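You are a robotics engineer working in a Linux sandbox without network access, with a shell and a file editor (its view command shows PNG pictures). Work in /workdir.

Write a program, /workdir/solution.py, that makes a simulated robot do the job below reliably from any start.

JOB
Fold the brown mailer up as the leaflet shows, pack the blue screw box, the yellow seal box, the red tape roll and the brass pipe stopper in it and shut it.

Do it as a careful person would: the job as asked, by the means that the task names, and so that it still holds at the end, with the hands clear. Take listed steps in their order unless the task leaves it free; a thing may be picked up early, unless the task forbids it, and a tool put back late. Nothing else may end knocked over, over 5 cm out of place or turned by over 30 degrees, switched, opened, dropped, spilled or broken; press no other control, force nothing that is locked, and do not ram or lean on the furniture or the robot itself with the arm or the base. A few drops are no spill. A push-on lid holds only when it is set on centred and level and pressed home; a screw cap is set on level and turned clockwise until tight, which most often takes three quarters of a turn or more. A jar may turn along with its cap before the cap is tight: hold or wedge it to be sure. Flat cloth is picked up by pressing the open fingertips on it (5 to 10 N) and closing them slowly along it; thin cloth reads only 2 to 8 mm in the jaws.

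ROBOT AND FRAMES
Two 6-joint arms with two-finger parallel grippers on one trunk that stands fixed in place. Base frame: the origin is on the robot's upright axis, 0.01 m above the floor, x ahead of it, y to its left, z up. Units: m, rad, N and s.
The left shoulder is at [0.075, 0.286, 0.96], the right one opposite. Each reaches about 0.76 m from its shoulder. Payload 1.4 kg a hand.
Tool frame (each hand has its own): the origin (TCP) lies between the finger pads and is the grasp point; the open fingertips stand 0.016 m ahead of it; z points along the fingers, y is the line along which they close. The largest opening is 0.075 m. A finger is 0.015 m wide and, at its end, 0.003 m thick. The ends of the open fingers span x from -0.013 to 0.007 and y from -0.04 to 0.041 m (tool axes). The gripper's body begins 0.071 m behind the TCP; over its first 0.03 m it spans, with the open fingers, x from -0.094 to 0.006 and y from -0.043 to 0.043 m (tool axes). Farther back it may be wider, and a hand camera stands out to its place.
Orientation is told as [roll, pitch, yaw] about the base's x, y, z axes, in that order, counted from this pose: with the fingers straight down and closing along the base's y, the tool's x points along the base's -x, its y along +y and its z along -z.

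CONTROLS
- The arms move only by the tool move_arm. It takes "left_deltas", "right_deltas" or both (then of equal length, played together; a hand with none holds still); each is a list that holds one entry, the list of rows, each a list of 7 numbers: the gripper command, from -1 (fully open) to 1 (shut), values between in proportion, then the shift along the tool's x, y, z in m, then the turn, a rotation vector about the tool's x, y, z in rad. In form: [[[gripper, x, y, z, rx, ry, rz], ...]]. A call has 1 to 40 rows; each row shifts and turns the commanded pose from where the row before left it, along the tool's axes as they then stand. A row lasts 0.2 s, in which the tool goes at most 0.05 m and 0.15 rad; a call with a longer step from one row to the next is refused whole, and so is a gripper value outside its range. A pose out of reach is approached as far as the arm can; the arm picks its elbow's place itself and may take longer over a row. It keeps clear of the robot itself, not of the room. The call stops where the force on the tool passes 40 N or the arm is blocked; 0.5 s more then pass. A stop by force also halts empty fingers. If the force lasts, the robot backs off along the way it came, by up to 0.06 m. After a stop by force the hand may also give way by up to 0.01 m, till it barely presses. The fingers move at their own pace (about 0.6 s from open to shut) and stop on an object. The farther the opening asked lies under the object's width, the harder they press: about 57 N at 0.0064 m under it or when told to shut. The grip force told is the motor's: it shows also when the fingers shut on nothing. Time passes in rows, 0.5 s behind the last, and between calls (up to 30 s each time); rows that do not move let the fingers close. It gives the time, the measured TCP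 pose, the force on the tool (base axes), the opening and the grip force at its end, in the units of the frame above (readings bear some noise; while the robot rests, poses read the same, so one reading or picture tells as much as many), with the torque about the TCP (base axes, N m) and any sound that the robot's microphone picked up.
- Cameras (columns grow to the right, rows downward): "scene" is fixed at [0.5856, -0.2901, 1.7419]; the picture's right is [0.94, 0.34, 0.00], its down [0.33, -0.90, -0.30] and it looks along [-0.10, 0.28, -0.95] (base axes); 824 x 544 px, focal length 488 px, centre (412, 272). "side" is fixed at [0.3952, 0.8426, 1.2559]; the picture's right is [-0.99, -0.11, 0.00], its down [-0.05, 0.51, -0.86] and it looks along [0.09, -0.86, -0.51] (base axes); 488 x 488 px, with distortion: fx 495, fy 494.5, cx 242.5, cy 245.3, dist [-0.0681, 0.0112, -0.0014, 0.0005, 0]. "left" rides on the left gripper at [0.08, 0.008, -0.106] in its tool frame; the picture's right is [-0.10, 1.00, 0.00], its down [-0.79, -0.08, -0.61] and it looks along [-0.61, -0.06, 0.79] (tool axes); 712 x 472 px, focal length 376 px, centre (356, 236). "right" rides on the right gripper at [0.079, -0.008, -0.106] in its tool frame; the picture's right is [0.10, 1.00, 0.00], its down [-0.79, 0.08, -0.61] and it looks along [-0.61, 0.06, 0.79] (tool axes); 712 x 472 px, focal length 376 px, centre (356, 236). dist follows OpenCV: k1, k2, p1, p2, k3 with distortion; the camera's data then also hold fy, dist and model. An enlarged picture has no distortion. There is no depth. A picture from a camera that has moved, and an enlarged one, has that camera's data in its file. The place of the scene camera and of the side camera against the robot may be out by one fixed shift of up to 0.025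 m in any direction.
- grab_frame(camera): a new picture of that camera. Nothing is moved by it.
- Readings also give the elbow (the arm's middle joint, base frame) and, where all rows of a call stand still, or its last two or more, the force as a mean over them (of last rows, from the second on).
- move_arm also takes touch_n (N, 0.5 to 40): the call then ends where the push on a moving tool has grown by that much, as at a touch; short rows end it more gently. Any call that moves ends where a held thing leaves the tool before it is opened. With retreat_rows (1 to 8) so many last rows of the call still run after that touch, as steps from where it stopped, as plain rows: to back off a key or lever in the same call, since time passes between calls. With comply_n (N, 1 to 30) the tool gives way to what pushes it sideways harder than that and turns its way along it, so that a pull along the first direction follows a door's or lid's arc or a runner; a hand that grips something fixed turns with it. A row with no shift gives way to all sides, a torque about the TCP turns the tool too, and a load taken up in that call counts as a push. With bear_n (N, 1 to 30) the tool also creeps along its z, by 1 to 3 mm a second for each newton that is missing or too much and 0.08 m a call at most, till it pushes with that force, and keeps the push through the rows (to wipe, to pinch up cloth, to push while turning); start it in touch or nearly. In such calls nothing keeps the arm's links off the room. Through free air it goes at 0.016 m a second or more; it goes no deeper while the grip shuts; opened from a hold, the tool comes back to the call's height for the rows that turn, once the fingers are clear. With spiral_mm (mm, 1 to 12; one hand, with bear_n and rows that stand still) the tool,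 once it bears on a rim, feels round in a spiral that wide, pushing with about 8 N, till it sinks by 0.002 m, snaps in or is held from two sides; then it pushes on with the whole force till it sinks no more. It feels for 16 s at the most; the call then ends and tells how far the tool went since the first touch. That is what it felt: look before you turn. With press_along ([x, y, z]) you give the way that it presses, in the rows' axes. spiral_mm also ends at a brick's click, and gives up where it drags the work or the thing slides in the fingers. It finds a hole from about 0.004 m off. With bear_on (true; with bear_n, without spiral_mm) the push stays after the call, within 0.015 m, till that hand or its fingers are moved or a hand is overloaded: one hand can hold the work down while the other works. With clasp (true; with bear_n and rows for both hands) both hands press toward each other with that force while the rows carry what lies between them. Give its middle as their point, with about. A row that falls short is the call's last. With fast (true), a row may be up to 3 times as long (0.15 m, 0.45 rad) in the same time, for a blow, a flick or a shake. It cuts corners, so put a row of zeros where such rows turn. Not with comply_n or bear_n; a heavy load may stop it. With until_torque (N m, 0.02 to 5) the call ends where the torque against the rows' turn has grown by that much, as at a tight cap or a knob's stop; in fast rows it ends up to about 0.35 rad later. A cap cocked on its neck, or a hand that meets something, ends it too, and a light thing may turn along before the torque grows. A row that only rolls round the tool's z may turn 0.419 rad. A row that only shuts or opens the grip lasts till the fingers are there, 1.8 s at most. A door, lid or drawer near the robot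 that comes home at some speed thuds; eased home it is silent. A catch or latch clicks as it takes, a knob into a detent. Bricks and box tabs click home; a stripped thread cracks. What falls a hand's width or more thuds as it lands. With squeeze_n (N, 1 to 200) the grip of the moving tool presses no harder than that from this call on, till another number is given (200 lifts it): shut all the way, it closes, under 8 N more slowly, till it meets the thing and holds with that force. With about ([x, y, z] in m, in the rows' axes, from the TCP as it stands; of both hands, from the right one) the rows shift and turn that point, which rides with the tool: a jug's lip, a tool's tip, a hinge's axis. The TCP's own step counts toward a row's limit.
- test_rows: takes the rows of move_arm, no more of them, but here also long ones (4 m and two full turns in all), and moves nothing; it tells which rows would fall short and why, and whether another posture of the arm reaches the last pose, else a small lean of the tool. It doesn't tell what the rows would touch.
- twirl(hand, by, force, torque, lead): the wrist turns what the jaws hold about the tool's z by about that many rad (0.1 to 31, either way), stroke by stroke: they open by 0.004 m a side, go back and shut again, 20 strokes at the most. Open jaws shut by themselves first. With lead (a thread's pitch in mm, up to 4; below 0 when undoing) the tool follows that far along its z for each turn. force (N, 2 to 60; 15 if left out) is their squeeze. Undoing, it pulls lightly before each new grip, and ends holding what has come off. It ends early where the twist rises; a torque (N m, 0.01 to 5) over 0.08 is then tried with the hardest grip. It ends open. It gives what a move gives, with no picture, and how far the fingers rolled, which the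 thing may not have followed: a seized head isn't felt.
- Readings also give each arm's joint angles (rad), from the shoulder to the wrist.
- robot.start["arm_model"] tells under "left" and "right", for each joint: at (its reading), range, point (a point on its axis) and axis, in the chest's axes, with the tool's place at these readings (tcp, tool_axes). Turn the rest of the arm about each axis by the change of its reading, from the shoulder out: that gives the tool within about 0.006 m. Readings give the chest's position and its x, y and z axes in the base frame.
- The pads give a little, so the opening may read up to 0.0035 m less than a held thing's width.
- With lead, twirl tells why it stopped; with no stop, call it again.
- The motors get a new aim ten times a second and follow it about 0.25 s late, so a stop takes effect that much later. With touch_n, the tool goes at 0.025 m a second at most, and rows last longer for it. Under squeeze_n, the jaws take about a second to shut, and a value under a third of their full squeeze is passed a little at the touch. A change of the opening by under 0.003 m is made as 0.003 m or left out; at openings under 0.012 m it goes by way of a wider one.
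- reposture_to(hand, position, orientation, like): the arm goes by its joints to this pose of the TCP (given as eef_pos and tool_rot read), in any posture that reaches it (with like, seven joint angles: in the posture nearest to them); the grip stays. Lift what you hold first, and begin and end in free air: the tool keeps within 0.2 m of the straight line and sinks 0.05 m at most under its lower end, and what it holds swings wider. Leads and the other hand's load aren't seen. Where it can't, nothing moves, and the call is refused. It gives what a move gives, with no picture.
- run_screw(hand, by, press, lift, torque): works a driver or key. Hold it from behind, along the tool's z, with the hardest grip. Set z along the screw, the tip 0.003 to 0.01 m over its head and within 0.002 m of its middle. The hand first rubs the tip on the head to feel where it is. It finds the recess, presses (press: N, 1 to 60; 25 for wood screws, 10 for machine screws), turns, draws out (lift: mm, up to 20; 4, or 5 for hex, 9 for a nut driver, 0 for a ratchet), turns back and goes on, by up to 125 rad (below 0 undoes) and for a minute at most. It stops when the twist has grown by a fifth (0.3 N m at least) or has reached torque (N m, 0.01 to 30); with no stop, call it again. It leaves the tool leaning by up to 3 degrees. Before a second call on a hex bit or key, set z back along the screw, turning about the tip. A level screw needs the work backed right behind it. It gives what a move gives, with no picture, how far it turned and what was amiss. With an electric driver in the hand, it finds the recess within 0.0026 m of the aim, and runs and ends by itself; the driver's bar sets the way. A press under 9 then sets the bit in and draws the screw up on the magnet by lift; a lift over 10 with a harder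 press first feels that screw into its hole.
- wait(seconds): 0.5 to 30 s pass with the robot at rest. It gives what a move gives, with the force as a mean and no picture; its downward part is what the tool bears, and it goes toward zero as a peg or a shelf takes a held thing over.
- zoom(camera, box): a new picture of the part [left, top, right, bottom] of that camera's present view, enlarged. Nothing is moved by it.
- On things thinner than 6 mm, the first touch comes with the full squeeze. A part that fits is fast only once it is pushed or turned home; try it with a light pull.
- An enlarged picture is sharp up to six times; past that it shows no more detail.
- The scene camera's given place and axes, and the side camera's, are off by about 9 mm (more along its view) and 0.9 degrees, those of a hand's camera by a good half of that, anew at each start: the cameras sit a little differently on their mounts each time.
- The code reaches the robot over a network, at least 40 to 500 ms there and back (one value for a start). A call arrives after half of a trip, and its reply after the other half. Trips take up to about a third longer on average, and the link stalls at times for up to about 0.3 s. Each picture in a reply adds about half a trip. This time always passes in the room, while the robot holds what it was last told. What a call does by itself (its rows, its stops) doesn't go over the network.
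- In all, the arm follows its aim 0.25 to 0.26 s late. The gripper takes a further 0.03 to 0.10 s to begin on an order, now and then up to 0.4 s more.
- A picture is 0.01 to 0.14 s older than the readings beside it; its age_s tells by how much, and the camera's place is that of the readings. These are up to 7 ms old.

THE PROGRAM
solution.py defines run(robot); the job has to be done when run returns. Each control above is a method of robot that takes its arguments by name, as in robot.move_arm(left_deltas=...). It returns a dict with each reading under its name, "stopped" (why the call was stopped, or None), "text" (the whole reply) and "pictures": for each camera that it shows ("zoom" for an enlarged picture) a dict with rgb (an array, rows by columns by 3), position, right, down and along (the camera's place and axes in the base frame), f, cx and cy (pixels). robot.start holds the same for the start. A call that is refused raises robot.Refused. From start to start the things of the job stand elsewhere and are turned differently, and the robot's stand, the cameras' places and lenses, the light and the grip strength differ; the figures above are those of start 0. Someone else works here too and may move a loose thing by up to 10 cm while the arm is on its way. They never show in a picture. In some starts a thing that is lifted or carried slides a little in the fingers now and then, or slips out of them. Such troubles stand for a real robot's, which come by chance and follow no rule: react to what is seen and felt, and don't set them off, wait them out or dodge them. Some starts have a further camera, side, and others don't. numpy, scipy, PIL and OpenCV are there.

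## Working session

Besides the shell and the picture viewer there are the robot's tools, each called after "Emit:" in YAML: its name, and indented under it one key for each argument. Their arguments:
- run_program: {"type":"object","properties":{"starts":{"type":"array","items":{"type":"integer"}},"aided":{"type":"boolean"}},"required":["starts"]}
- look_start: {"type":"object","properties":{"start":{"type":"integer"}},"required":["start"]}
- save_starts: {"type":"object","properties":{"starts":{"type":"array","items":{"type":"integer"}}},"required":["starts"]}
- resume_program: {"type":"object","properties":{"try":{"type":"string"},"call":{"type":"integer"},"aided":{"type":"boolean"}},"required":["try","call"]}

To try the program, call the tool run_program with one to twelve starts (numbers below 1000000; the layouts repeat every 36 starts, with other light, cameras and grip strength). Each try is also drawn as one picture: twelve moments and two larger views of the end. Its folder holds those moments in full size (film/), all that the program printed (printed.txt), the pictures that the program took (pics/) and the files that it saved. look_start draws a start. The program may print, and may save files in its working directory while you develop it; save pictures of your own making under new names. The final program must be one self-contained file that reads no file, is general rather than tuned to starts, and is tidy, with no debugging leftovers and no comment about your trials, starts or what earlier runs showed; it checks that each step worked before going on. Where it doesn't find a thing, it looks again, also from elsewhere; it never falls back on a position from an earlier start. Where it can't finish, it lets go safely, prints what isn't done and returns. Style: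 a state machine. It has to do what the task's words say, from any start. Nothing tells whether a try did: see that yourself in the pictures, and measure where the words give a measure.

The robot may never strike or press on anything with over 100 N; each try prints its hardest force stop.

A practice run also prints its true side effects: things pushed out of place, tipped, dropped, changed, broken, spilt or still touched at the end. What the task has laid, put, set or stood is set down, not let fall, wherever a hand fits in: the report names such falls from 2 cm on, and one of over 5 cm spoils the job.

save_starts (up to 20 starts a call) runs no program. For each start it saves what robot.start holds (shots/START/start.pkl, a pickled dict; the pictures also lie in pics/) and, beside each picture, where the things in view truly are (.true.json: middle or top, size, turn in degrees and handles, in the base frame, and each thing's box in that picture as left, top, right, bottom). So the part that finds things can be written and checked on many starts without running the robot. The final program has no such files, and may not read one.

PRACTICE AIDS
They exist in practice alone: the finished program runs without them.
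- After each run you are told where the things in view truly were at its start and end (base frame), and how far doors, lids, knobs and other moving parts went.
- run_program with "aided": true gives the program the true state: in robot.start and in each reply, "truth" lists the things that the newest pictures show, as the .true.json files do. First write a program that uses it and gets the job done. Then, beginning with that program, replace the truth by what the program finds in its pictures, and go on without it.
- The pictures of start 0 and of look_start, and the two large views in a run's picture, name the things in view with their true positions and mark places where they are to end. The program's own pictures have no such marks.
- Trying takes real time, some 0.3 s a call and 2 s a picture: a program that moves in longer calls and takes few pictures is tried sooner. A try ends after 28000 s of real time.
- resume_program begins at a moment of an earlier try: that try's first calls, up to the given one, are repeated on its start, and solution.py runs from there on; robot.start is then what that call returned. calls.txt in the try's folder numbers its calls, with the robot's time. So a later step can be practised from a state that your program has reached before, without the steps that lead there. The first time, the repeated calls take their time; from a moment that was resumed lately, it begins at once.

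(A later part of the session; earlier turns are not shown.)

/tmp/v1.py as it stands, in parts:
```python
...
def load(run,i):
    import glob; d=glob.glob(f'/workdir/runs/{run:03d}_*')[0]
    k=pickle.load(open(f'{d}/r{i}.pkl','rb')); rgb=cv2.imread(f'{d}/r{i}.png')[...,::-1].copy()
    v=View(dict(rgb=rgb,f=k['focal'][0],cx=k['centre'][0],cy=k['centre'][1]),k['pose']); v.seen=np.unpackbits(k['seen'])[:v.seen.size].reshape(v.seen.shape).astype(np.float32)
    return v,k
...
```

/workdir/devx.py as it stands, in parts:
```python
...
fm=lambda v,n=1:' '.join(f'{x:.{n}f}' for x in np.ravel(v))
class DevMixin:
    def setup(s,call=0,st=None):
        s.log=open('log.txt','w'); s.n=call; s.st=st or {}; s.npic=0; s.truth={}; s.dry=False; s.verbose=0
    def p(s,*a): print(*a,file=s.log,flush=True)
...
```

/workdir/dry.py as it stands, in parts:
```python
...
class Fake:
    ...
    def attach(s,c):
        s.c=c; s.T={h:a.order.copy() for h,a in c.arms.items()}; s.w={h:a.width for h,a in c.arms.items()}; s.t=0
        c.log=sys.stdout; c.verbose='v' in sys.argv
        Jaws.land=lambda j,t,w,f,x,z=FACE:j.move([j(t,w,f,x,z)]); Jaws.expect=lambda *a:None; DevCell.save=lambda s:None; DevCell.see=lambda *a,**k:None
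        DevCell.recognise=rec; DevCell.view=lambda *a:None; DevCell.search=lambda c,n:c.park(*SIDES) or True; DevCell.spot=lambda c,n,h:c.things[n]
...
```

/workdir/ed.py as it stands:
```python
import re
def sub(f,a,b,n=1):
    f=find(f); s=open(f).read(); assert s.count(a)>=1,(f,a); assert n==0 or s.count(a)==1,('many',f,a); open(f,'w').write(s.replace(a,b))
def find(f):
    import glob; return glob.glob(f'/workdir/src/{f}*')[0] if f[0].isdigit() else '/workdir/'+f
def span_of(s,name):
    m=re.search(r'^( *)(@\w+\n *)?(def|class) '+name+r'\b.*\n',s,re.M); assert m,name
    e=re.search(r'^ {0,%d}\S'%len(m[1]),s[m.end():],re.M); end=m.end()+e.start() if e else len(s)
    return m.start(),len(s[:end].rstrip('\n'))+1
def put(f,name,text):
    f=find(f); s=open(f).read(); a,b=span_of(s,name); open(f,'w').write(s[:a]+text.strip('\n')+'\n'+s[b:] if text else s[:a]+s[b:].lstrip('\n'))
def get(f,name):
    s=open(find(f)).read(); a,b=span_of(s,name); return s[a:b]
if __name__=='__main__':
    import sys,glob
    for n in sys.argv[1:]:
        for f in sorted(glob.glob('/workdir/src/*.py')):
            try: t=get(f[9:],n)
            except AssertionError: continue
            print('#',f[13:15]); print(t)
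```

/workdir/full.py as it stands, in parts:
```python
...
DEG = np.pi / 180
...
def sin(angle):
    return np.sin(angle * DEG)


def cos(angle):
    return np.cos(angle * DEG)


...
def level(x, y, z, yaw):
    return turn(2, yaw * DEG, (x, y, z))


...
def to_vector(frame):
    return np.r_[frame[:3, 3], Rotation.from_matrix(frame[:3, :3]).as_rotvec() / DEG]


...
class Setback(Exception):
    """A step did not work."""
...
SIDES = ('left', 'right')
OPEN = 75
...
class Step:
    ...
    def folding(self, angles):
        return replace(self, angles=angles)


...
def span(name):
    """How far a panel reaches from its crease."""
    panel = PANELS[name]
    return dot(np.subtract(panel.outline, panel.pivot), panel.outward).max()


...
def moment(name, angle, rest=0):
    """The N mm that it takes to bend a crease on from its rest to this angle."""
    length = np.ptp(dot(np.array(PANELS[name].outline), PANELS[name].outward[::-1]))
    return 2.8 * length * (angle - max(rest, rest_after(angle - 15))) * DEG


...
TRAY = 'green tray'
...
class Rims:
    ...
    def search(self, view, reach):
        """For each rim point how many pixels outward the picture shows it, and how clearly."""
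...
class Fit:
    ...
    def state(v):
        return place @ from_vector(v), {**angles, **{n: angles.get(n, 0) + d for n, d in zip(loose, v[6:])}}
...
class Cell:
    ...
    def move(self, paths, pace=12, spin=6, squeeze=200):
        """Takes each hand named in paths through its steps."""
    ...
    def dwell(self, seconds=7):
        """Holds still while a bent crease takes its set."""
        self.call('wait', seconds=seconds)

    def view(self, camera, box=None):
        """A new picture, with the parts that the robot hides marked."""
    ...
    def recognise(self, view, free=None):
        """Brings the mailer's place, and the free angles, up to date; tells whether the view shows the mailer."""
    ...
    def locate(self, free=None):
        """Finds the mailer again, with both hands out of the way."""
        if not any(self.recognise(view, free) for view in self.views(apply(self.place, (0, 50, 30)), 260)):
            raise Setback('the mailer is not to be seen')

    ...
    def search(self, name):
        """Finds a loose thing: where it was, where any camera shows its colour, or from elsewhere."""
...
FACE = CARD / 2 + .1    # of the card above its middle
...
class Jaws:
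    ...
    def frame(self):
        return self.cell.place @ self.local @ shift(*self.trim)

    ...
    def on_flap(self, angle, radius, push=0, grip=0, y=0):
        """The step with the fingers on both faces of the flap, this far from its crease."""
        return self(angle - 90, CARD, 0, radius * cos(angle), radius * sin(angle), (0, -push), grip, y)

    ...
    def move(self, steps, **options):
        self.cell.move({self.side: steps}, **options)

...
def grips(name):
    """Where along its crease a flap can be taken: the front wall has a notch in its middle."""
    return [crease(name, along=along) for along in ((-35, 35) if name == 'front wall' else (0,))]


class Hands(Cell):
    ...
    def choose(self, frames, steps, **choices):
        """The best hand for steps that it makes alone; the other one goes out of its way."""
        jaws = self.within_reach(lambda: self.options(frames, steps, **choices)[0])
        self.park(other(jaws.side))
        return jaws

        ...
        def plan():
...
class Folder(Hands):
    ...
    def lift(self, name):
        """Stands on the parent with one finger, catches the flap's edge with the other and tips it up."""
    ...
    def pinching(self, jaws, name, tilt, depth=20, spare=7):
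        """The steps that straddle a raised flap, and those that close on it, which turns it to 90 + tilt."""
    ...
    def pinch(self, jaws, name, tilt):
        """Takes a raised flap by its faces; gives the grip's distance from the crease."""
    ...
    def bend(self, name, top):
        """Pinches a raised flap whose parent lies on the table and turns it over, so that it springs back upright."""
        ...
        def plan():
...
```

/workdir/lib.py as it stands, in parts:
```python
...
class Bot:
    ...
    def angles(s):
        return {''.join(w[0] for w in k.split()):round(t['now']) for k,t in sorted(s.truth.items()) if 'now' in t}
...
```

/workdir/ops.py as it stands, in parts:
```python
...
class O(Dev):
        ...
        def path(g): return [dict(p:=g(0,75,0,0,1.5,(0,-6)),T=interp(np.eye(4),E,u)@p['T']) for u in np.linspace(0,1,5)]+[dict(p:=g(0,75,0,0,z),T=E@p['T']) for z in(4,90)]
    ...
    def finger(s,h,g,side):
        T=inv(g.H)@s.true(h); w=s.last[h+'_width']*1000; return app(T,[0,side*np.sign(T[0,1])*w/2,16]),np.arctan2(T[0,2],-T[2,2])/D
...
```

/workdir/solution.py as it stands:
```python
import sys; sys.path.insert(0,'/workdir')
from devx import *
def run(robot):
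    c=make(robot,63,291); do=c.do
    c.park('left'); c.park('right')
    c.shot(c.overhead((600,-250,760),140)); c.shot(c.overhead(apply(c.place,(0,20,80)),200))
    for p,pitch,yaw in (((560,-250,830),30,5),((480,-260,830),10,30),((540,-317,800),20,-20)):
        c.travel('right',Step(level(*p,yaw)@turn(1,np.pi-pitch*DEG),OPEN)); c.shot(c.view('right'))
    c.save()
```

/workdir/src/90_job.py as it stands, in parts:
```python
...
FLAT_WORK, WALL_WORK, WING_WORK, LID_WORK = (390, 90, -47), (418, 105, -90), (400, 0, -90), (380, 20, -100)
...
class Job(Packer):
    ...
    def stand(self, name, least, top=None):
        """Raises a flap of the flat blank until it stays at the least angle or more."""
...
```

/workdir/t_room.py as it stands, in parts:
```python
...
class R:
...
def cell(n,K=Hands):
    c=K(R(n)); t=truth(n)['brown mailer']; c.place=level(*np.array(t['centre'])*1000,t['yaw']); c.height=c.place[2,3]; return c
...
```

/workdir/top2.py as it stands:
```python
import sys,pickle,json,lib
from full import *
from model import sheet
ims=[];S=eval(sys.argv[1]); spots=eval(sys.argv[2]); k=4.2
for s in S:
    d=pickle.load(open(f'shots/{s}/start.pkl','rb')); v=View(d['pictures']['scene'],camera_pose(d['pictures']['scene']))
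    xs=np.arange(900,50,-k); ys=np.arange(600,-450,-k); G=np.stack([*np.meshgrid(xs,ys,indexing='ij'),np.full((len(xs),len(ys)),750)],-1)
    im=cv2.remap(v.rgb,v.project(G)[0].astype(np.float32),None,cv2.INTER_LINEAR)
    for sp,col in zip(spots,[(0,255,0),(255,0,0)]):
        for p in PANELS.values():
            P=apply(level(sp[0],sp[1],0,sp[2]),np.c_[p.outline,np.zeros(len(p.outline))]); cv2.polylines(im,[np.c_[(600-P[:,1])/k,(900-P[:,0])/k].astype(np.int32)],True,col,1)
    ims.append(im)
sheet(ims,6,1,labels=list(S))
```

```bash
cd /workdir && cat src/80_packing.py src/90_job.py; cat plan36.py devx.py build.py
```

```text
# ---------------------------------------------------------------- packing

STOWAGE = np.array([(-66, -46), (66, 51)])      # the part of the base that the wings and the tuck leave free
FAR = 565       # up to here from its shoulder, a hand takes a thing however it is turned
GENTLY = 15


class Packer(Folder):
    """Takes the goods from the tray into the box."""

    def extent(self, jaws, thing):
        """The size of a thing between these jaws, across them and upward."""
        return thing.size if thing.rounding else abs((inv(jaws.frame) @ thing.frame)[:3, :3]) @ thing.size

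    def taking(self, jaws, thing):
        """The steps that look at a thing, straddle it and lift it."""
        width, low = min(OPEN, self.extent(jaws, thing)[0] + 22), max(2, thing.size[2] / 2 - 8)
        return [jaws(0, width, 0, 0, low + 10).back(70, OPEN), jaws(0, width, 0, 0, low + 25), jaws(0, width, 0, 0, low),
                jaws(0, width, 0, 0, low + 45), jaws(0, width, 0, 0, low + 45).back(50, width)]

    def setting(self, side, size, rounding, lean):
        """Where in the box a thing goes, as far in a back corner as there is room, and the steps that set it there."""
        thing = Lying(shift(z=FACE), size, rounding)
        points = np.r_[thing.outline(), thing.outline() / 2, list(product((-size[0] / 2 - 6, size[0] / 2 + 6), (-10, 0, 10), [0]))]
        xs, ys = np.linspace(STOWAGE[0] + size[:2] / 2, STOWAGE[1] - size[:2] / 2, 21).T
        spots = np.array(list(product(xs, ys, [0])))
        gaps = np.min([packed.beside(spots[:, None] + points[::3]).min(1) for packed in self.packed.values()], 0, initial=8)
        x, y, _ = spots[np.argmax(100 * gaps + abs(spots[:, 0]) + 1.1 * spots[:, 1])]
        jaws = Jaws(self, side, shift(x, y, FACE), -1, np.interp(y, (-24, 33), (15, 45)))    # between front wall and lid
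        tilt = np.sign(x) * np.interp(abs(x) + size[0] / 2, (48, 66), (0, 11))                # away from the side wall
        low = max(2, size[2] / 2 - 8) + dot(size[:2], abs(sin(np.array([tilt, jaws.pitch - lean])))) / 2 - 2
        return (thing.moved(shift(x, y)), abs(jaws.pitch - lean),
                [jaws(tilt, size[0] + 10, 0, 0, z, y=back) for z, back in ((105, -20), (80, 0), (low + 12, 0), (low, 0))])

    def picker(self, name):
        """The hand and bearing that take a thing and set it into the box most comfortably and most nearly level."""
        thing, self.handled, rated = self.things[name], name, []
        for side, arm in self.arms.items():
            outward = heading(axes(X, thing.frame[:3, 3] - arm.shoulder, Z)) - heading(thing.frame)
            yaws = outward + np.arange(0, 360, 30) if thing.rounding else range(0, 360, 90)
            for jaws in self.options([inv(self.place) @ thing.frame @ turn(2, yaw * DEG) for yaw in yaws],
                                     lambda jaws: self.taking(jaws, thing), [side], (14, 22, 30, 38), [-1], first=ENDS)[:6]:
                askew = 0
                if jaws.ease >= 0:
                    _, askew, steps = self.setting(side, self.extent(jaws, thing), thing.rounding, jaws.pitch)
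                    jaws.ease = min(jaws.ease, self.ease(side, steps), (24 - askew) / 50)
                rated.append((min(jaws.ease, EASY + .02) - askew / 1000, jaws))
        self.handled = None
        return max(rated, key=lambda pair: pair[0])[1]

    def with_tray_at(self, place):
        """The loose things as they lie once the tray has been drawn to this place."""
        tray = self.things[TRAY]
        return {name: thing.moved(place @ inv(tray.frame)) if tray.beside(thing.frame[:3, 3]) < 0 else thing
                for name, thing in self.things.items()}

    def tray_hand(self, goal):
        """The best hand, and its steps, to draw the tray to the goal by its rim."""
        tray, things = self.things[TRAY], self.things
        frames = [tray.frame @ turn(2, k * np.pi / 2) @ shift(tray.size[k % 2] / 2 - 1.5, part * tray.size[1 - k % 2])
                  for k, part in product(range(4), (-.35, 0, .35))]
        frames = [inv(self.place) @ frame for frame in frames
                  if all(thing.beside(frame[:3, 3]) > 20 for thing in things.values() if thing is not tray)]
        self.things = {}
        jaws, path = self.towing(frames, tray.frame, goal, (90, 8, 24), False)
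        self.things = things
        return jaws, path

    def draw_tray(self, goal):
        jaws, path = self.tray_hand(goal)
        self.p('tray', fm(self.things[TRAY].frame[:2,3],0), '->', fm(goal[:2,3],0), jaws.side, jaws.pitch, fm(jaws.ease,2))
        if jaws.ease < 0:
            raise Setback('no hand can draw the tray')
        self.draw(jaws, path, 25)
        self.things = self.with_tray_at(goal)
        if not self.search(TRAY) or norm(self.things[TRAY].frame[:2, 3] - goal[:2, 3]) > 20:
            raise Setback('the tray did not come along')

    def fetch_tray(self):
        """Draws the tray near enough for the goods on it to be taken, and moves the box out of the way of that."""
        def gap(place):
            points = apply(place @ inv(tray.frame), tray.outline())
            return min(20 - outside(self.table, points).max(),
                       np.inf if self.leaflet is None else outside(self.leaflet, points).min() - 40)

        def near(place):
            return any(all(norm((self.with_tray_at(place)[name].frame[:3, 3] - arm.shoulder)[:2]) < FAR for name in goods)
                       for arm in self.arms.values())

        def rate():
            low = apply(self.place, self.rims())
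            ease = min(tray.moved(between(tray.frame, goal, part) @ inv(tray.frame)).beside(low).min()
                       for part in np.linspace(0, 1, 5)) / 100 - .1
            self.things = self.with_tray_at(goal)
            for name in goods:
                ease = ease if ease < 0 else min(ease, self.picker(name).ease)
            self.things = things
            return ease if ease < 0 or near(tray.frame) else min(ease, self.tray_hand(goal)[0].ease)
        things, tray = self.things, self.things[TRAY]
        goods = [name for name in GOODS if name in things and tray.beside(things[name].frame[:3, 3]) < 0]
        for goal in islice(free_places(tray.frame, tray.frame, gap, fits=near), 8):
            if rate() > TIGHT or self.bring(rate, TIGHT):
                if norm(goal[:2, 3] - tray.frame[:2, 3]) > 1:
                    self.draw_tray(goal)
                return
        raise Setback('there is no place for the tray within reach')

    def pack(self, name):
        """Takes a thing, after a last look at it by the hand's camera, and sets it down in the box."""
        jaws = self.within_reach(lambda: self.picker(name))
        side, arm, before = jaws.side, jaws.arm, self.things[name]
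        self.park(other(side))
        self.travel(side, self.taking(jaws, before)[0])
        thing = self.spot(name, side)
        if thing is None or norm(thing.frame[:3, 3] - before.frame[:3, 3]) > 20:
            raise Setback(f'the {name} is not where it was')
        turned = 0 if thing.rounding else (heading(thing.frame) - heading(jaws.frame) + 45) % 90 - 45
        jaws.local = inv(self.place) @ level(*thing.frame[:3, 3], heading(jaws.frame) + turned)
        size, path = self.extent(jaws, thing), self.taking(jaws, thing)
        jaws.move(path[1:3] + path[2:3])
        jaws.move([replace(path[2], width=0)], squeeze=GENTLY)
        self.p('grip', name, side, jaws.pitch, fm(size[:2],0), fm(arm.width), 'd', fm(thing.frame[:3, 3] - before.frame[:3, 3],0))
        jaws.expect(size[0] - 7, size[0] + 7)
        jaws.move([replace(step, width=0) for step in path[3:]], squeeze=GENTLY)
        jaws.expect(size[0] - 7, size[0] + 7)
        packed, _, path = self.setting(side, size, thing.rounding, jaws.pitch)
        arm.load = norm(size[:2]) / 2
        self.travel(side, replace(path[0], width=0), GENTLY)
        jaws.expect(size[0] - 7, size[0] + 7)
        jaws.move([replace(step, width=0) for step in path[1:]], pace=10, squeeze=GENTLY)
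        self.see('set', cam=side)
        jaws.expect(size[0] - 7, size[0] + 7)
        arm.load = 0
        jaws.move(path[-1:] * 3 + path[::-1])
        self.packed[name] = packed
        del self.things[name]

    def spot(self, name, side):
        return find_thing(self.view(side), KINDS[name], self.floor(name))
# ---------------------------------------------------------------- the job

# x, y and heading of the mailer about which the arms reach each part of the work best
FLAT_WORK, WALL_WORK, WING_WORK, LID_WORK = (390, 90, -47), (418, 105, -90), (400, 0, -90), (380, 20, -100)
TRIES = 4


class Job(Packer):
    """The states of the job: each one does what is still missing of its part and gives the next state."""

    home = None     # where the tray stood

    def find_blank(self):
        self.survey(3)
        self.map_table()
        return self.centre_blank

    def centre_blank(self):
        self.station = FLAT_WORK
        self.locate()
        self.bring()
        return self.calibrate_arms

    def calibrate_arms(self):
        self.survey(len(GAUGING))
        for side in SIDES:
            self.feel_tips(side)
        self.search(TRAY)
        return self.stand_front_wall

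    def stand(self, name, least, top=None):
        """Raises a flap of the flat blank until it stays at the least angle or more."""
        for _ in range(5):
            if self.angles.get(name, 0) >= least:
                return
            self.locate()
            if self.angles.get(name, 0) < 17:
                self.lift(name)
            else:
                self.bend(name, top)
        raise Setback(f'the {name} does not stay up')

    def stand_front_wall(self):
        self.stand('front wall', 84, 156)
        self.angles.update({f'{side} front ear': -14 for side in SIDES})      # the table has bent them back
        return self.stand_back_ears

    def stand_back_ears(self):
        for side in SIDES:
            self.stand(f'{side} back ear', 82, 150)
        return self.lift_inner_walls

    def lift_inner_walls(self):
        for side in SIDES:
            self.stand(f'{side} inner wall', 17)
        return self.crease_back_wall

    def crease_back_wall(self):
        self.locate()
        self.raise_back('left', False)
        self.locate({'back wall': range(0, 64, 4)})
        if self.angles['back wall'] < 35:
            raise Setback('the back wall does not stay up')
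        return self.turn_front_ears

    def turn_front_ears(self):
        self.station = WALL_WORK
        self.bring()
        for name in (f'{side} front ear' for side in SIDES):
            if self.angles[name] < 85:
                self.locate()
                self.swing_ear(name)
            if self.angles[name] < 85:
                raise Setback(f'the {name} does not stay in')
        return self.lock_right_wall

    def lock_wall(self, side):
        if self.angles.get(f'{side} outer wall', 0) < 30:
            self.raise_side(side)
        self.roll(side)
        self.release(other(side), 40)
        self.release(side, 30)

    def lock_right_wall(self):
        self.locate()
        self.bring()
        self.raise_back('left', True)
        self.lock_wall('right')
        return self.lock_left_wall

    def lock_left_wall(self):
        self.locate()
        self.bring()
        self.hold_wall('right')
        self.lock_wall('left')
        return self.bring_tray

    def bring_tray(self):
        self.locate()
        for name in (TRAY, *GOODS):
            self.search(name)
        if TRAY in self.things:
            self.home = self.things[TRAY].frame if self.home is None else self.home
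            self.fetch_tray()
        return self.pack_goods

    def pack_goods(self):
        for name in GOODS:
            if name not in self.packed:
                self.locate()
                if not self.search(name):
                    raise Setback(f'the {name} is not to be seen')
                self.pack(name)
        return self.return_tray

    def return_tray(self):
        if self.home is not None and self.search(TRAY) and norm((self.things[TRAY].frame - self.home)[:2, 3]) > 15:
            frame = self.things[TRAY].frame
            self.draw_tray(level(*self.home[:3, 3], heading(frame) + (heading(self.home) - heading(frame) + 90) % 180 - 90))
        return self.fold_right_wing

    def fold_right_wing(self):
        self.station = WING_WORK
        self.locate()
        self.free_wing(self.fold_wing('right'))
        self.release('left', 40)
        return self.shut_box

    def shut_box(self):
        self.station = LID_WORK
        self.locate()
        clamp = self.fold_wing('left', self.lid_hand)
        self.release('right', 40)
        self.shut_lid(clamp)
        self.locate({'lid': range(40, 96, 3)})
        if self.angles['lid'] < 86:
            raise Setback('the lid does not stay shut')

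    def let_go(self):
        for side, arm in self.arms.items():
            if abs(arm.joints(arm.read) - PARKED).max() > .15:
                self.release(side, min(OPEN, max(40, arm.width + 10)))
        self.park(*SIDES)
"""offline feasibility of the whole job: plan36.py "starts" [first state] [last state] [v]"""
import sys; sys.path.insert(0,'/workdir')
from dry import *
import t_room,io,traceback
from multiprocessing import Pool
ROOMS=pickle.load(open('/workdir/rooms.pkl','rb'))
def one(n):
    t=time.time(); c=t_room.cell(n,DevCell); c.setup(); f=Fake(); f.start=c.robot.start; c.robot=f; c.dry=True
    T=t_room.truth(n); tray,c.leaflet,pts=ROOMS[n]; c.things={TRAY:tray}; c.table=fence(np.r_[apply(c.place,EDGE_POINT),tray.outline(),pts])
    for k in GOODS: c.things[k]=Lying(level(*np.array(T[k]['centre'][:2])*1000,c.height+2.6,T[k]['yaw']),np.array(KINDS[k].size,float),KINDS[k].rounding)
    r=np.random.default_rng(n+int(os.environ.get('SEED',0)))
    for a in c.arms.values(): a.offset=r.normal(0,1.8,6).clip(-4,4)*DEG
    first=sys.argv[2] if len(sys.argv)>2 else 'centre_blank'; last=sys.argv[3] if len(sys.argv)>3 else ''
    if first!='centre_blank':
        try: c.__dict__.update(pickle.load(open(f'/tmp/dry/{n}_{first}.pkl','rb')))
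        except FileNotFoundError: return f'{n}: no state'
    f.attach(c); c.log=io.StringIO(); c.survey=lambda k:None; state=getattr(c,first); res='ok'
    try:
        while state:
            pickle.dump({k:v for k,v in c.__dict__.items() if k not in('robot','log','survey')},open(f'/tmp/dry/{n}_{state.__name__}.pkl','wb'))
            if state.__name__==last: break
            c.p('==',state.__name__); state=state()
    except Setback as e: res=f'FAIL {state.__name__}/{[x.name for x in traceback.extract_tb(e.__traceback__)][2:]}: {e}'
    L=c.log.getvalue(); open(f'/tmp/dry/{n}.log','w').write(L)
    if 'v' in sys.argv: print(L)
    out=[]
    for l in L.split('\n'):
        w=l.split()
        if l.startswith('=='): st=''.join(x[0] for x in w[1].split('_'))
        if l.startswith('bring') and w[1:4]!=w[5:8]: out.append(st+':'+','.join(w[5:8]))
        if l.startswith('tray'): out.append('T'+','.join(w[4:7])[:-3])
    return f'{n}: {res} {time.time()-t:.0f}s '+' '.join(out)
if __name__=='__main__':
    with Pool(2) as p:
        for r in p.imap(one,eval(sys.argv[1])): print(r,flush=True)
import sys,os,copy,pickle,json
sys.path.insert(0,'/workdir')
import full
from full import *
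import lib
from t_vis import draw
def short(n): return {'tuck':'tf','left wing':'llw','right wing':'rlw'}.get(n) or ''.join(w[0] for w in n.split())
fm=lambda v,n=1:' '.join(f'{x:.{n}f}' for x in np.ravel(v))
class DevMixin:
    def setup(s,call=0,st=None):
        s.log=open('log.txt','w'); s.n=call; s.st=st or {}; s.npic=0; s.truth={}; s.dry=False; s.verbose=0
    def p(s,*a): print(*a,file=s.log,flush=True)
    def save(s):
        s.st[s.n]=pickle.dumps({k:v for k,v in s.__dict__.items() if k not in('robot','log','st','n','npic','lastview','truth','heard','dry')}); pickle.dump(s.st,open('st.pkl','wb'))
    def call(s,name,**a):
        if name!='move_arm': s.save()
        r=super().call(name,**a); s.n+=1; s.t=r.get('t')
        if name in('zoom','grab_frame'): s.truth={t['name'].replace('brown mailer ',''):t for t in r.get('truth',[])}
        for k,v in r.items():
            if name not in('zoom','grab_frame') and not k.startswith(('left','right','chest','truth','pictures','text','stopped','arm_model','stops')) and k!='t': s.p(f'  c{s.n}',k,v)
        if r.get('stopped'): s.p(f'  c{s.n} STOP',r['stopped'][:110])
        for l in r['text'].split('\n'):
            if any(w in l.lower() for w in ('out of reach',)): s.p(f'  c{s.n} !!',l[:170])
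        s.save(); return r
    def view(s,camera,box=None):
        s.lastview=v=super().view(camera,box); return v
    def shot(s,v,place=None,angles=None):
        cv2.imwrite(f'v{s.npic}.png',draw(v,s.place if place is None else place,s.angles if angles is None else angles)[...,::-1]); cv2.imwrite(f'r{s.npic}.png',v.rgb[...,::-1])
        pickle.dump(dict(pose=v.pose,focal=v.focal,centre=v.centre,seen=np.packbits(v.seen>.5),place=s.place,angles=s.angles,truth=s.truth),open(f'r{s.npic}.pkl','wb')); s.npic+=1
    def true_angles(s): return ' '.join(f"{''.join(w[0] for w in k.split())}{t['now']:.0f}" for k,t in sorted(s.truth.items()) if abs(t.get('now',0))>1.5 and (abs(t.get('now',0)-90)>1.6 or 'lid' in k or 'tuck' in k))
    def match(s,view,free=None,**k):
        f=super().match(view,free,**k); s.shot(view,f.place,f.angles)
        s.p(f'V{s.npic-1} c{s.n} {f.share:.2f}/{f.matched.sum():.0f} d',fm(to_vector(inv(s.place)@f.place)[[0,1,2,5]],0),*[f'{short(n)}={f.angles.get(n,0):.0f}/{f.matched[NAMES.index(n)]}' for n in free or()],'|',s.true_angles()); return f
    def see(s,note='',P=(0,0,30),r=150,cam='scene'):
        if cam=='side':
            c=s.robot.start['pictures']['side']; uv,z=lib.project(c,apply(s.place,P)); k=r*c['f']/z; uv=np.clip(uv,k,c['rgb'].shape[1::-1]-k*np.ones(2)); v=s.view('side',[*uv-k,*uv+k]); v.seen[:]=1
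        else: v=s.overhead(apply(s.place,P),r) if cam=='scene' else s.view(cam)
        if cam=='scene' and 'front wall' not in s.truth:
            t=s.truth; s.overhead(apply(s.place,(0,0,30)),45); s.truth={**t,**s.truth}
        s.shot(v); s.p(f'S{s.npic-1} c{s.n}',note,s.true_angles(),s.true_place())
    def true_place(s):
        t=s.truth.get('brown mailer')
        return '@'+fm(apply(inv(s.place),np.array(t['centre'])*1000),0)+f" y{t['yaw']-heading(s.place):.0f} t{t['tilt']}" if t else ''
    def watch(s,side,P,eye):
        a=s.arms[side]; P,eye=apply(s.place,P),apply(s.place,eye)
        st=max((Step(axes(eye,X,P-eye)@turn(2,r*DEG)@turn(0,-12*DEG)@inv(a.mount),OPEN) for r in range(0,360,15)),key=lambda t:s.ease(side,[t]))
        s.p('watch',fm(s.ease(side,[st]),2)); s.travel(side,st)
    def choose(s,*a,**k):
        j=super().choose(*a,**k); s.p('choose',j.side,j.flip,j.pitch,fm(j.local[:3,3],0),f'ease {j.ease:.2f}'); return j
    def choose_pair(s,*a,**k):
        j0=super().choose_pair(*a,**k); s.p('pair',*[f'{j.side} {j.flip} {j.pitch} {fm(j.local[:2,3],0)} e{j.ease:.2f} |' for j in (j0,j0.holder)]); return j0
    def send(s,orders,pace,*a):
        s.save(); super().send(orders,pace,*a)
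        for h in orders:
            e=to_vector(inv(s.arms[h].order)@s.arms[h].read)
            if pace>40 and (norm(e[:3])>4 or norm(e[3:])>1.2): s.p(f'  c{s.n} travel err',fm(e))
    def move(s,paths,**k):
        try: super().move(paths,**k)
        except Setback as e:
            if 'cannot' in str(e):
                for h,st in paths.items(): q=s.arms[h].aim(st)[1]; s.p('  lee',fm(s.arms[h].leeway(q),2),'room',fm(s.room(h,q,st[0].width,None)),'q',fm(q[-1]/DEG,0))
            raise
    def tell(s,j,note=''):
        a=j.arm; s.p(f' c{s.n} {note} in',fm(j.tip(-1)),'out',fm(j.tip(1)[::2]),f'a{j.tilt():.1f} w{a.width:.1f} F',fm(a.force@j.frame[:3,:3],0))
class DevCell(DevMixin,Job): pass
def rundir(run):
    import glob
    if run=='-': return sorted(glob.glob('/workdir/runs/*'))[-1]
    n,_,k=str(run).partition('/'); return glob.glob(f'/workdir/runs/{int(n):03d}_start{k or "*"}')[0]
class Shim:
    def __init__(s,robot,start): s._r=robot; s.start=start
    def __getattr__(s,k): return getattr(s._r,k)
def make(robot,run=None,call=0):
    if run is None:
        c=DevCell(robot); c.setup(); pickle.dump({k:v for k,v in robot.start.items()},open('start.pkl','wb')); return c
    import glob,shutil
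    d=rundir(run); shutil.copy(d+'/start.pkl','start.pkl')
    c=DevCell(Shim(robot,pickle.load(open('start.pkl','rb')))); st={k:v for k,v in pickle.load(open(d+'/st.pkl','rb')).items() if k<=call}
    c.__dict__.update(pickle.loads(st[call])); c.setup(call,st)
    if hasattr(type(robot),'dry'): robot.attach(c); c.dry=True
    return c

_move=Jaws.move
def _told(j,steps,**k):
    import inspect
    f=inspect.stack()[1]
    try: _move(j,steps,**k)
    finally:
        if getattr(j.cell,'verbose',1) and (not j.cell.dry or 'v' in sys.argv): j.cell.tell(j,f.function)
Jaws.move=_told

def why(c,side,steps,beside=None):
    a=c.arms[side]; q,o=a.aim(steps); b=np.r_[q,o]; wd=max(s.width for s in steps); out=[]
    for qq,s in zip(q,steps):
        ce,r=a.balls(qq,s.width); fr=c.place@panel_frames({**c.angles,**s.angles})
        d=box_distance((ce-fr[:,None,:3,3])@fr[:,:3,:3],*BOUNDS)-r; d=np.r_[d,[ce[:,2]-c.place[2,3]-r]]; d[:,:BLADES]=99
        i,k=np.unravel_index(d.argmin(),d.shape); out.append((d.min(),f'{d.min():.0f}:{short((NAMES+["T"])[i])}/{k}'))
    return f'lee {a.leeway(b).min():.2f} trunk {c.room(side,b,wd,None):.0f} oth {c.room(side,b,wd,beside):.0f} card {min(out)[1]}@{np.argmin([o[0] for o in out])} q {fm(q[[0,-1],1:]/DEG,0)}'

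def _do(c,f,*a): c.p('==',c.n,f.__name__,*[x for x in a if isinstance(x,str)]); return f(*a)
DevMixin.do=_do
np.set_printoptions(precision=1,suppress=True)
DevMixin.why=why
full.fm=fm
_opt=Hands.options
def _options(s,frames,steps,*a,**k):
    o=_opt(s,frames,steps,*a,**k)
    if 'o' in sys.argv:
        for j in o[:8]: s.p('   opt',j.side,j.flip,j.pitch,fm(j.local[:3,3],0),why(s,j.side,steps(j),k.get('beside')))
    return o
DevCell.options=_options
import glob,sys
s='\n\n'.join(open(f).read().strip('\n')+'\n' for f in sorted(glob.glob('/workdir/src/*.py')))
open('/workdir/full.py','w').write(s)
if 'final' in sys.argv: open('/workdir/solution.py','w').write(s)
```

```bash
cd /workdir && cat dry.py && cat /tmp/dry/24.log && grep -v "^V\|^S" /tmp/dry/33.log | cut -c1-110 | head -70
```

```text
"""offline run of solution.py with a perfect arm and no vision"""
import sys,os; sys.path.insert(0,'/workdir'); os.makedirs('/tmp/dry',exist_ok=True); os.chdir('/tmp/dry')
from devx import *
def rec(c,v,free=None):
    for n in free or (): c.angles.setdefault(n,28)
    return True
class Fake:
    dry=True
    class Refused(Exception): pass
    def attach(s,c):
        s.c=c; s.T={h:a.order.copy() for h,a in c.arms.items()}; s.w={h:a.width for h,a in c.arms.items()}; s.t=0
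        c.log=sys.stdout; c.verbose='v' in sys.argv
        Jaws.land=lambda j,t,w,f,x,z=FACE:j.move([j(t,w,f,x,z)]); Jaws.expect=lambda *a:None; DevCell.save=lambda s:None; DevCell.see=lambda *a,**k:None
        DevCell.recognise=rec; DevCell.view=lambda *a:None; DevCell.search=lambda c,n:c.park(*SIDES) or True; DevCell.spot=lambda c,n,h:c.things[n]
    def wait(s,**k): return s.move_arm()
    def move_arm(s,**k):
        r=dict(text='',stopped=None); s.c.heard+='click click'
        for h in SIDES:
            for row in k.get(h+'_deltas',[[]])[0]:
                assert norm(np.array(row[1:4]))<=.05 and norm(np.array(row[4:]))<=.15,row
                s.T[h]=s.T[h]@from_vector(np.array(row[1:])/np.repeat([.001,DEG],3)); s.w[h]=max(2.3,(1-row[0])*37.5)
            r.update({h+'_eef_pos':s.T[h][:3,3]/1000,h+'_tool_rot':Rotation.from_matrix(s.T[h][:3,:3]*[-1,1,-1]).as_euler('xyz'),h+'_ft_force':[0,0,6.],h+'_wrist_torque':[0,0,0.],h+'_width':s.w[h]/1000,h+'_grasp_force':0})
        return r
import time
if __name__=='__main__': import solution; t=time.time(); f=Fake(); solution.run(f); print('dry ok',f.c.n,round(time.time()-t))
== centre_blank
bring 334 247 -66 -> 370 110 -47 1.00
== centre_blank
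bring 355 37 -67 -> 370 70 -41 1.00
slide 1 0.26 (array([-130.,    0.]), 20) (array([130.,   0.]), -20)
 lag 4 -9 -4 -19
 lag 0 -0 -0 0
== calibrate_arms
choose left -1 0 0 0 0 ease 0.66
choose right 1 0 0 0 0 ease 0.37
== stand_front_wall
choose left -1 0 35 -56 0 ease 0.42
choose left -1 10 35 -56 0 ease 0.17
== stand_back_ears
bring 370 70 -41 -> 350 70 -53 0.14
tow 1 right 0 0.43
choose left -1 -20 -90 80 0 ease 0.14
bring 350 70 -53 -> 290 170 -77 0.12
tow 1 left 0 0.18
choose left 1 -10 -90 80 0 ease 0.12
choose left -1 0 90 80 0 ease 0.55
choose left -1 10 90 80 0 ease 0.07
== lift_inner_walls
bring 290 170 -77 -> 450 -10 -11 0.11
tow 1 left 30 0.11
choose right 1 -20 -165 0 0 ease 0.11
bring 450 -10 -11 -> 370 50 -47 0.31
tow 1 right 0 0.38
choose right -1 20 165 0 0 ease 0.31
== crease_back_wall
choose left 1 39 -90 80 0 ease 0.14
== turn_front_ears
bring 370 50 -47 -> 418 105 -90 1.00
tow 1 left 0 0.42
pair left 1 -90 -90 -57 e0.22 | right -1 40 125 5 e0.22 |
pair right -1 90 90 -57 e0.12 | left 1 -40 -125 5 e0.12 |
== lock_right_wall
bring 418 105 -90 -> 418 105 -90 1.00
choose left 1 39 -90 72 18 ease 0.31
beside right -1 30 0.31
beside right -1 45 0.39
== lock_left_wall
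bring 418 105 -90 -> 418 105 -90 1.00
choose right -1 39 93 10 0 ease 0.50
beside left 1 -30 0.16
beside left 1 -42 0.20
== bring_tray
tray 585 -259 -> 545 -239 right 0 0.57
== pack_goods
grip blue screw box right 38 32 56 2.3 d 0 0 0
grip yellow seal box right 38 36 52 2.3 d 0 0 0
grip red tape roll right 22 47 47 2.3 d 0 0 0
grip brass pipe stopper right 30 26 26 2.3 d 0 0 0
== return_tray
tray 545 -239 -> 585 -259 right 0 0.57
== fold_right_wing
bring 418 105 -90 -> 400 0 -90 0.15
tow 1 left 0 0.46
== shut_box
bring 391 -0 -90 -> 360 20 -94 0.19
tow 1 left 0 0.49
tuck -1 36 0.13
```

```bash
cd /workdir && cat > maps.py <<'E'
"""ease of each op of some states over a grid of places: maps.py first last 'xs' 'ys' 'yaws' [seeds]"""
import sys; sys.path.insert(0,'/workdir')
from dry import *
import t_room,io,inspect
from multiprocessing import Pool
first,last=sys.argv[1:3]; xs,ys,yaws=[list(eval(a)) for a in sys.argv[3:6]]
def one(seed):
    c=t_room.cell(33,DevCell); c.setup(); f=Fake(); f.start=c.robot.start; c.robot=f; c.dry=True
    c.__dict__.update(pickle.load(open(f'/tmp/dry/33_{first}.pkl','rb'))); c.things={}; c.leaflet=None
    r=np.random.default_rng(seed)
    for a in c.arms.values(): a.offset=r.normal(0,1.8,6).clip(-4,4)*DEG*(seed>0)
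    f.attach(c); c.log=io.StringIO(); out=[]
    def wr(plan):
        fr=[x for x in inspect.stack() if x.function not in('wr','choose','choose_pair')][0]; L=fr.frame.f_locals
        m=np.zeros((len(xs),len(ys),len(yaws)))
        for i in np.ndindex(m.shape):
            c.place=level(xs[i[0]],ys[i[1]],c.height,yaws[i[2]]); m[i]=plan().ease
        i=np.unravel_index(m.argmax(),m.shape); c.place=level(xs[i[0]],ys[i[1]],c.height,yaws[i[2]])
        out.append((fr.function+' '+str(L.get('name',L.get('side'))),m)); return plan()
    c.within_reach=wr; c.bring=lambda *a:True; state=getattr(c,first)
    try:
        while state and state.__name__!=last: state=state()
    except Setback as e: print(seed,state.__name__,e)
    return out
if __name__=='__main__':
    with Pool(2) as p: R=p.map(one,range(int(sys.argv[6]) if len(sys.argv)>6 else 2))
    pickle.dump(R,open('/tmp/dry/maps.pkl','wb'))
    print('rows x',xs,'| groups yaw',yaws,'| cols y',ys)
    for k,(n,_) in enumerate(R[0]):
        m=np.min([r[k][1] for r in R if len(r)>k],0); print(n)
        for i in range(len(xs)): print('  ',' '.join(''.join('.' if v<0 else str(min(9,int(v/.03))) for v in m[i,:,j]) for j in range(len(yaws))))
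E
python3 ed.py stand_front_wall; python3 - <<'E'
import re
s=open('/workdir/src_v7/'+sorted(__import__('os').listdir('/workdir/src_v7'))[-1]).read()
import glob
for f in glob.glob('/workdir/src_v7/*'):
    s=open(f).read(); m=re.search(r'    def bend\(.*?\n\n    def (?!onward)',s,re.S)
    if m: print(m[0])
E
time OMP_NUM_THREADS=1 python3 maps.py stand_front_wall turn_front_ears "[310,350,390,430,470]" "[-40,10,60,110,160]" "[-20,-35,-50,-65,-80]"
```

```text
# 90
    def stand_front_wall(self):
        self.stand('front wall', 84, 156)
        self.angles.update({f'{side} front ear': -14 for side in SIDES})      # the table has bent them back
        return self.stand_back_ears

    def bend(self, name, top):
        """Pinches a raised flap whose parent lies on the table, turns it over and presses it down to top."""
        length, rest = span(name), rest_after(top)

        def pressing(jaws, angle, tilt, width, radius, share=1):
            """The outer fingertip stands on the flap's back."""
            along, back = np.array([cos(angle), sin(angle)]), np.array([sin(angle), -cos(angle)])
            force = -(back + .8 * sin(angle) * along) * share * moment(name, angle) / radius
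            return jaws(tilt, width, 1, *radius * along + FACE * back, force).folding({name: angle})

        def onward(jaws, radius):
            path = [jaws.on_flap(angle, radius, 5).folding({name: angle}) for angle in np.linspace(90 + tilt, turned, 10)]
            if turned >= top:
                return path + [jaws.on_flap(angle, radius + out, 0, grip).folding({name: angle}) for angle, out, grip in (
                    (top - 20, 0, 0), (max(85, rest + 15), 0, 0), (90, 0, 30), (90, 0, 60), (90, 45, OPEN))]
            path += [pressing(jaws, *part, radius) for part in np.linspace((turned, turned - 98, 13), (top, 8, 30), 14)]
            return path + [pressing(jaws, angle, 8, width, radius, share) for angle, width, share in
                           np.linspace((top, 30, 1), (rest, 45, 0), 7)[[0, 0, *range(7)]]] + [jaws(0, OPEN, 0, 0, length + 25)]

        def steps(jaws):
            straddle, close = self.pinching(jaws, name, tilt)
            return straddle + close[-1:] + onward(jaws, length - 18)[::3]
        for turned, tilt in product(np.minimum([150, 140, 130], top), np.maximum([-25, -12, 0], self.angles[name] - 90)):
            if self.options(grips(name), steps)[0].ease > .08:
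                break
        jaws = self.choose(grips(name), steps)
        self.p('turned', turned, tilt)
        jaws.move(onward(jaws, self.pinch(jaws, name, tilt)), pace=8)
        self.angles[name] = rest
        self.look(jaws.side, {name: range(16, 112, 4)})

    def 
rows x [310, 350, 390, 430, 470] | groups yaw [-20, -35, -50, -65, -80] | cols y [-40, 10, 60, 110, 160]
lift front wall
   38888 05599 44577 23334 ....0
   59999 76999 79999 76667 43344
   69999 79999 99999 99998 67767
   89999 99999 99999 99998 98653
   99699 99987 99989 97698 ...00
bend front wall
   ...33 ..... ..... ..... .....
   01487 ..222 ..... ..... .....
   16966 57977 44444 5555. .....
   39799 97797 99989 885.. .....
   99999 99999 99899 ..... .....
lift left back ear
   01233 40235 73136 81277 9.599
   62334 98.24 9.226 70.49 ..186
   ....2 6..15 5.001 ....5 ...49
   ..... ....2 ..... ..... ....6
   ..... ..... ..... ..... .....
bend left back ear
   ..... ..... ..... ..... ....2
   ..... ..... ..... ..... .....
   ..... ..... ..... ..... .....
   ..... ..... ..... ..... .....
   ..... ..... ..... ..... .....
lift right back ear
   89999 99999 97999 96699 92999
   79999 9.999 98879 97599 70099
   ..699 ...78 2.569 80309 ....9
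   ....5 ....7 ...63 ..0.. .....
   ..... ..... ....2 ..... .....
bend right back ear
   ..... ..... 8.... 0.... .....
   ..... ..... 1.... ..... .....
   ..... ..... ..... ..... .....
   ..... ..... ..... ..... .....
   ..... ..... ..... ..... .....
lift left inner wall
   ..... ..... ..... ..... .....
   ..... ..... ..... ..... .....
   ..... ..... ..... ..... 52222
   ....0 ..... ..... 42222 49999
   66622 55523 77255 82799 29999
lift right inner wall
   99958 99999 99999 78887 00011
   99221 99994 99999 99999 99993
   22... 99722 99998 99999 99999
   ..... 322.. 99932 99992 99969
   ..... ..... 8222. 99922 99922
raise_back left
   ..... ..... ..... ..... .....
   ..... ..111 ..... ..... .....
   ....2 .1587 65431 ..... .....
   ...05 25675 ..... ..... .....
   ...36 3453. ..... ..... .....
real	1m32.810s
user	3m2.664s
sys	0m0.178s
```

```bash
cd /workdir && python3 - <<'E'
from ed import *
put('70','bend','''    def bend(self, name, turned, top):
        """Pinches a raised flap whose parent lies on the table, turns it so far and pushes it on to top with one finger."""
        def pushing(jaws, radius, angle, tilt, width, share=1):
            along, back = np.array([cos(angle), sin(angle)]), np.array([sin(angle), -cos(angle)])
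            force = -(back + .8 * sin(angle) * along) * share * moment(name, angle) / radius
            return jaws(tilt, width, 1, *radius * along + FACE * back, force).folding({name: angle})

        def onward(jaws, radius):
            return ([jaws.on_flap(angle, radius, 5).folding({name: angle}) for angle in np.linspace(90 + tilt, turned, 10)]
                    + [pushing(jaws, radius, *part)
                       for part in np.linspace((turned, turned - 98, 13), (top, 8, 30), 12 * (top > turned))])

        def back(jaws, radius):
            if top > turned:
                return [*(pushing(jaws, radius, *part) for part in np.linspace((top, 8, 30, 1), (90, 8, 45, 0), 7)),
                        jaws(0, OPEN, 0, 0, span(name) + 25)]
            return [jaws.on_flap(angle, radius + out, 0, grip).folding({name: angle}) for angle, out, grip in (
                (top - 20, 0, 0), (top - 40, 0, 0), (98, 0, 0), (90, 0, 30), (90, 0, 60), (90, 45, OPEN))]

        def steps(jaws):
            return self.pinching(jaws, name, tilt)[0] + onward(jaws, span(name) - 18)[::3] + back(jaws, span(name) - 18)[-1:]
        tilt = max(-20, self.angles[name] - 90)
        jaws = self.choose(grips(name), steps)
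        radius = self.pinch(jaws, name, tilt)
        jaws.move(onward(jaws, radius), pace=8)
        self.dwell()
        self.see('bent')
        jaws.move(back(jaws, radius), pace=8)
        self.angles[name] = 88
        self.recognise(self.view(jaws.side), {name: range(16, 112, 4)})
''')
s=open('src/90_job.py').read()
a=s.index('    def stand(self'); b=s.index('    def crease_back_wall')
s=s[:a]+'''    def stand(self, name, least, *bent_to):
        """Raises a flap of the flat blank until it stays at the least angle or more."""
        for _ in range(5):
            if self.angles.get(name, 0) >= least:
                return
            self.locate()
            if self.angles.get(name, 0) < RAISED:
                self.lift(name)
            else:
                self.bend(name, *bent_to)
        raise Setback(f'the {name} does not stay up')

    def lift_edges(self):
        for name in ('front wall', *(f'{side} {part}' for part, side in product(('back ear', 'inner wall'), SIDES))):
            self.stand(name, RAISED)
        return self.stand_back_ears

    def stand_back_ears(self):
        for side in SIDES:
            self.stand(f'{side} back ear', 85, 128, 158)
        return self.stand_front_wall

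    def stand_front_wall(self):
        self.stand('front wall', 84, 156, 156)
        self.angles.update({f'{side} front ear': -14 for side in SIDES})      # the table has bent them back
        return self.crease_back_wall

'''+s[b:]
s=s.replace("""        self.search(TRAY)
        return self.stand_front_wall""","""        self.search(TRAY)
        return self.lift_edges""").replace("TRIES = 4\n","RAISED = 17     # from this angle on a finger fits under a flap\nTRIES = 4\n")
open('src/90_job.py','w').write(s)
E
python3 build.py; OMP_NUM_THREADS=1 python3 plan36.py "[33]" centre_blank turn_front_ears;  time OMP_NUM_THREADS=1 python3 maps.py lift_edges turn_front_ears "[330,360,390,420,450]" "[0,40,80,120,160]" "[-20,-35,-50,-65,-80]"
```

```text
33: ok 26s cb:370,70,-41 le:350,110,-65 sfw:390,30,-35
rows x [330, 360, 390, 420, 450] | groups yaw [-20, -35, -50, -65, -80] | cols y [0, 40, 80, 120, 160]
lift front wall
   79999 79999 88888 34677 10023
   97999 99999 98999 96777 44444
   99999 99999 99999 99998 77677
   99999 99999 96769 99999 99864
   97999 99999 99999 99979 54211
lift left back ear
   45455 40134 62146 62479 78698
   55334 86324 94457 88598 96999
   99903 99925 99266 93989 79969
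   99..0 89803 99049 90799 39798
   6.... 99..0 9.006 0.496 .8999
lift right back ear
   99999 69999 99899 96999 99999
   79999 99999 69769 99998 99998
   92799 99588 96769 99999 69899
   ...07 9..56 99568 89299 93989
   ..... ....2 92.05 98029 9..96
lift left inner wall
   ..... ..... ..... 11111 44899
   ..... ..... ..001 12577 37999
   ..... ..001 .0246 02688 69999
   00012 3.134 20246 23769 99699
   44123 55113 33147 45696 97979
lift right inner wall
   69979 79899 99969 99979 99779
   999.. 99969 97997 99969 89998
   93... 99994 99698 99999 69999
   ..... 999.. 79969 99999 98999
   ..... 71... 98996 99999 99997
bend left back ear
   ..... .1233 .0245 35597 99899
   44433 41134 33457 88869 98996
   55443 76667 99899 96997 89979
   96953 99968 99676 89979 99899
   996.0 99916 69399 09698 96999
bend right back ear
   698.. 89999 99697 99999 99799
   94... 9899. 99996 96997 99976
   ..... 998.. 99993 99999 99999
   ..... 80... 9699. 9992. 99739
   ..... ..... 998.. 999.. 79..9
bend front wall
   ...1. ..... ..... ..... .....
   .0111 ..... ..... ..... .....
   03577 03200 ..... ..... .....
   66986 66653 331.. ..... .....
   29969 99996 0.... ..... .....
raise_back left
   ..... ..... ..... ..... .....
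   ..... .0443 1100. ..... .....
   ....2 14777 65421 ..... .....
   ...04 36667 00... ..... .....
   ...27 45653 ..... ..... .....
real	1m45.126s
user	3m27.375s
sys	0m0.159s
```

```bash
cd /workdir && python3 - <<'E'
from ed import *
s=open('src/90_job.py').read()
a=s.index('        return self.stand_back_ears'); b=s.index('    def crease_back_wall')
s=s[:a]+'''        return self.stand_front_wall

    def stand_front_wall(self):
        self.stand('front wall', 84, 156, 156)
        self.angles.update({f'{side} front ear': -14 for side in SIDES})      # the table has bent them back
        return self.stand_back_ears

    def stand_back_ears(self):
        for side in SIDES:
            self.stand(f'{side} back ear', 85, 128, 158)
        return self.crease_back_wall

'''+s[b:]
open('src/90_job.py','w').write(s)
E
python3 build.py; OMP_NUM_THREADS=1 python3 plan36.py "[33]" centre_blank turn_front_ears;  time OMP_NUM_THREADS=1 python3 maps.py stand_front_wall turn_front_ears "[330,360,390,420,450]" "[0,40,80,120,160]" "[-35,-45,-55,-65,-75]"
```

```text
33: ok 14s cb:370,70,-41 le:350,110,-65 sfw:390,30,-41 sbe:350,90,-53 sbe:370,50,-53
rows x [330, 360, 390, 420, 450] | groups yaw [-35, -45, -55, -65, -75] | cols y [0, 40, 80, 120, 160]
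bend front wall
   ..... ..... ..... ..... .....
   26665 44111 0000. 0000. .....
   99999 77765 55555 7775. .....
   66699 99999 99999 995.. .....
   99996 98999 99992 ..... .....
bend left back ear
   .1233 .0233 12446 15597 28799
   41134 32347 .4578 22869 .6999
   72156 4.347 .2269 ..597 .3999
   4..24 ..134 .2.38 ..179 ..696
   ....2 ...1. .1..3 ...28 ...89
bend right back ear
   8...1 997.4 99144 99223 98..8
   ..... 92..2 99..2 96.0. 9...1
   ..... ..... 94..1 9.... 7....
   ..... ..... ..... 4.... .....
   ..... ..... ..... ..... .....
raise_back left
   ..... ..... ..... ..... .....
   .0443 22110 00... ..... .....
   14777 66664 110.. ..... .....
   36667 5431. ..... ..... .....
   45653 ..... ..... ..... .....
real	1m34.783s
user	3m5.783s
sys	0m0.111s
```

```bash
cd /workdir && python3 - <<'E'
from ed import *
s=open('src/90_job.py').read()
a=s.index('        return self.stand_front_wall'); b=s.index('    def crease_back_wall')
s=s[:a]+'''        return self.stand_back_ears

    def stand_back_ears(self):
        for side in SIDES:
            self.stand(f'{side} back ear', 85, 128, 158)
        return self.stand_front_wall

    def stand_front_wall(self):
        self.station = FRONT_WORK
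        self.stand('front wall', 84, 156, 156)
        self.angles.update({f'{side} front ear': -14 for side in SIDES})      # the table has bent them back
        return self.crease_back_wall

'''+s[b:]
s=s.replace("FLAT_WORK, WALL_WORK, WING_WORK, LID_WORK = (390, 90, -47), (418, 105, -90), (400, 0, -90), (380, 20, -100)","FLAT_WORK, FRONT_WORK, WALL_WORK = (385, 120, -64), (425, 70, -33), (418, 105, -90)\nWING_WORK, LID_WORK = (400, 0, -90), (380, 20, -100)")
open('src/90_job.py','w').write(s)
E
python3 build.py; cat > /tmp/t.py <<'E'
import sys; sys.path.insert(0,'/workdir')
from dry import *
import t_room
R=pickle.load(open('/workdir/rooms.pkl','rb'))
for n in range(36):
    c=t_room.cell(n,DevCell); print(n,fm(to_vector(c.place)[[0,1,5]],0),'T',fm(to_vector(R[n][0].frame)[[0,1]],0),end=' | ')
E
python3 /tmp/t.py; python3 top2.py "[4,13,16,24,28,30,32,35]" "[(425,70,-33)]"
```

```text
0 387 88 -18 T 637 -181 | 1 246 128 -75 T 577 -154 | 2 420 111 -30 T 696 -199 | 3 297 175 -25 T 609 -75 | 4 328 239 -35 T 666 83 | 5 301 61 -64 T 531 -202 | 6 324 151 -45 T 593 -131 | 7 343 153 -78 T 638 -108 | 8 377 176 -23 T 589 -180 | 9 340 115 -38 T 587 -117 | 10 298 148 -59 T 640 -50 | 11 287 149 -4 T 650 -145 | 12 326 52 -19 T 633 -175 | 13 274 173 -40 T 651 -53 | 14 319 146 -68 T 627 -197 | 15 362 45 -73 T 649 -199 | 16 356 179 -33 T 665 -47 | 17 400 46 -78 T 724 -176 | 18 334 157 -57 T 570 -138 | 19 297 177 -34 T 645 -52 | 20 323 130 -52 T 623 -159 | 21 388 72 -29 T 689 -200 | 22 379 79 -75 T 615 -160 | 23 334 185 -73 T 633 -95 | 24 334 247 -66 T 680 64 | 25 296 97 -51 T 599 -176 | 26 312 154 -12 T 650 -82 | 27 438 -100 -70 T 475 -518 | 28 338 215 -26 T 619 -34 | 29 365 48 -21 T 653 -187 | 30 319 120 -70 T 585 -79 | 31 380 208 -88 T 608 -191 | 32 244 220 -23 T 612 16 | 33 355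 37 -67 T 585 -259 | 34 306 69 -27 T 607 -179 | 35 268 253 -62 T 654 24 | 
```

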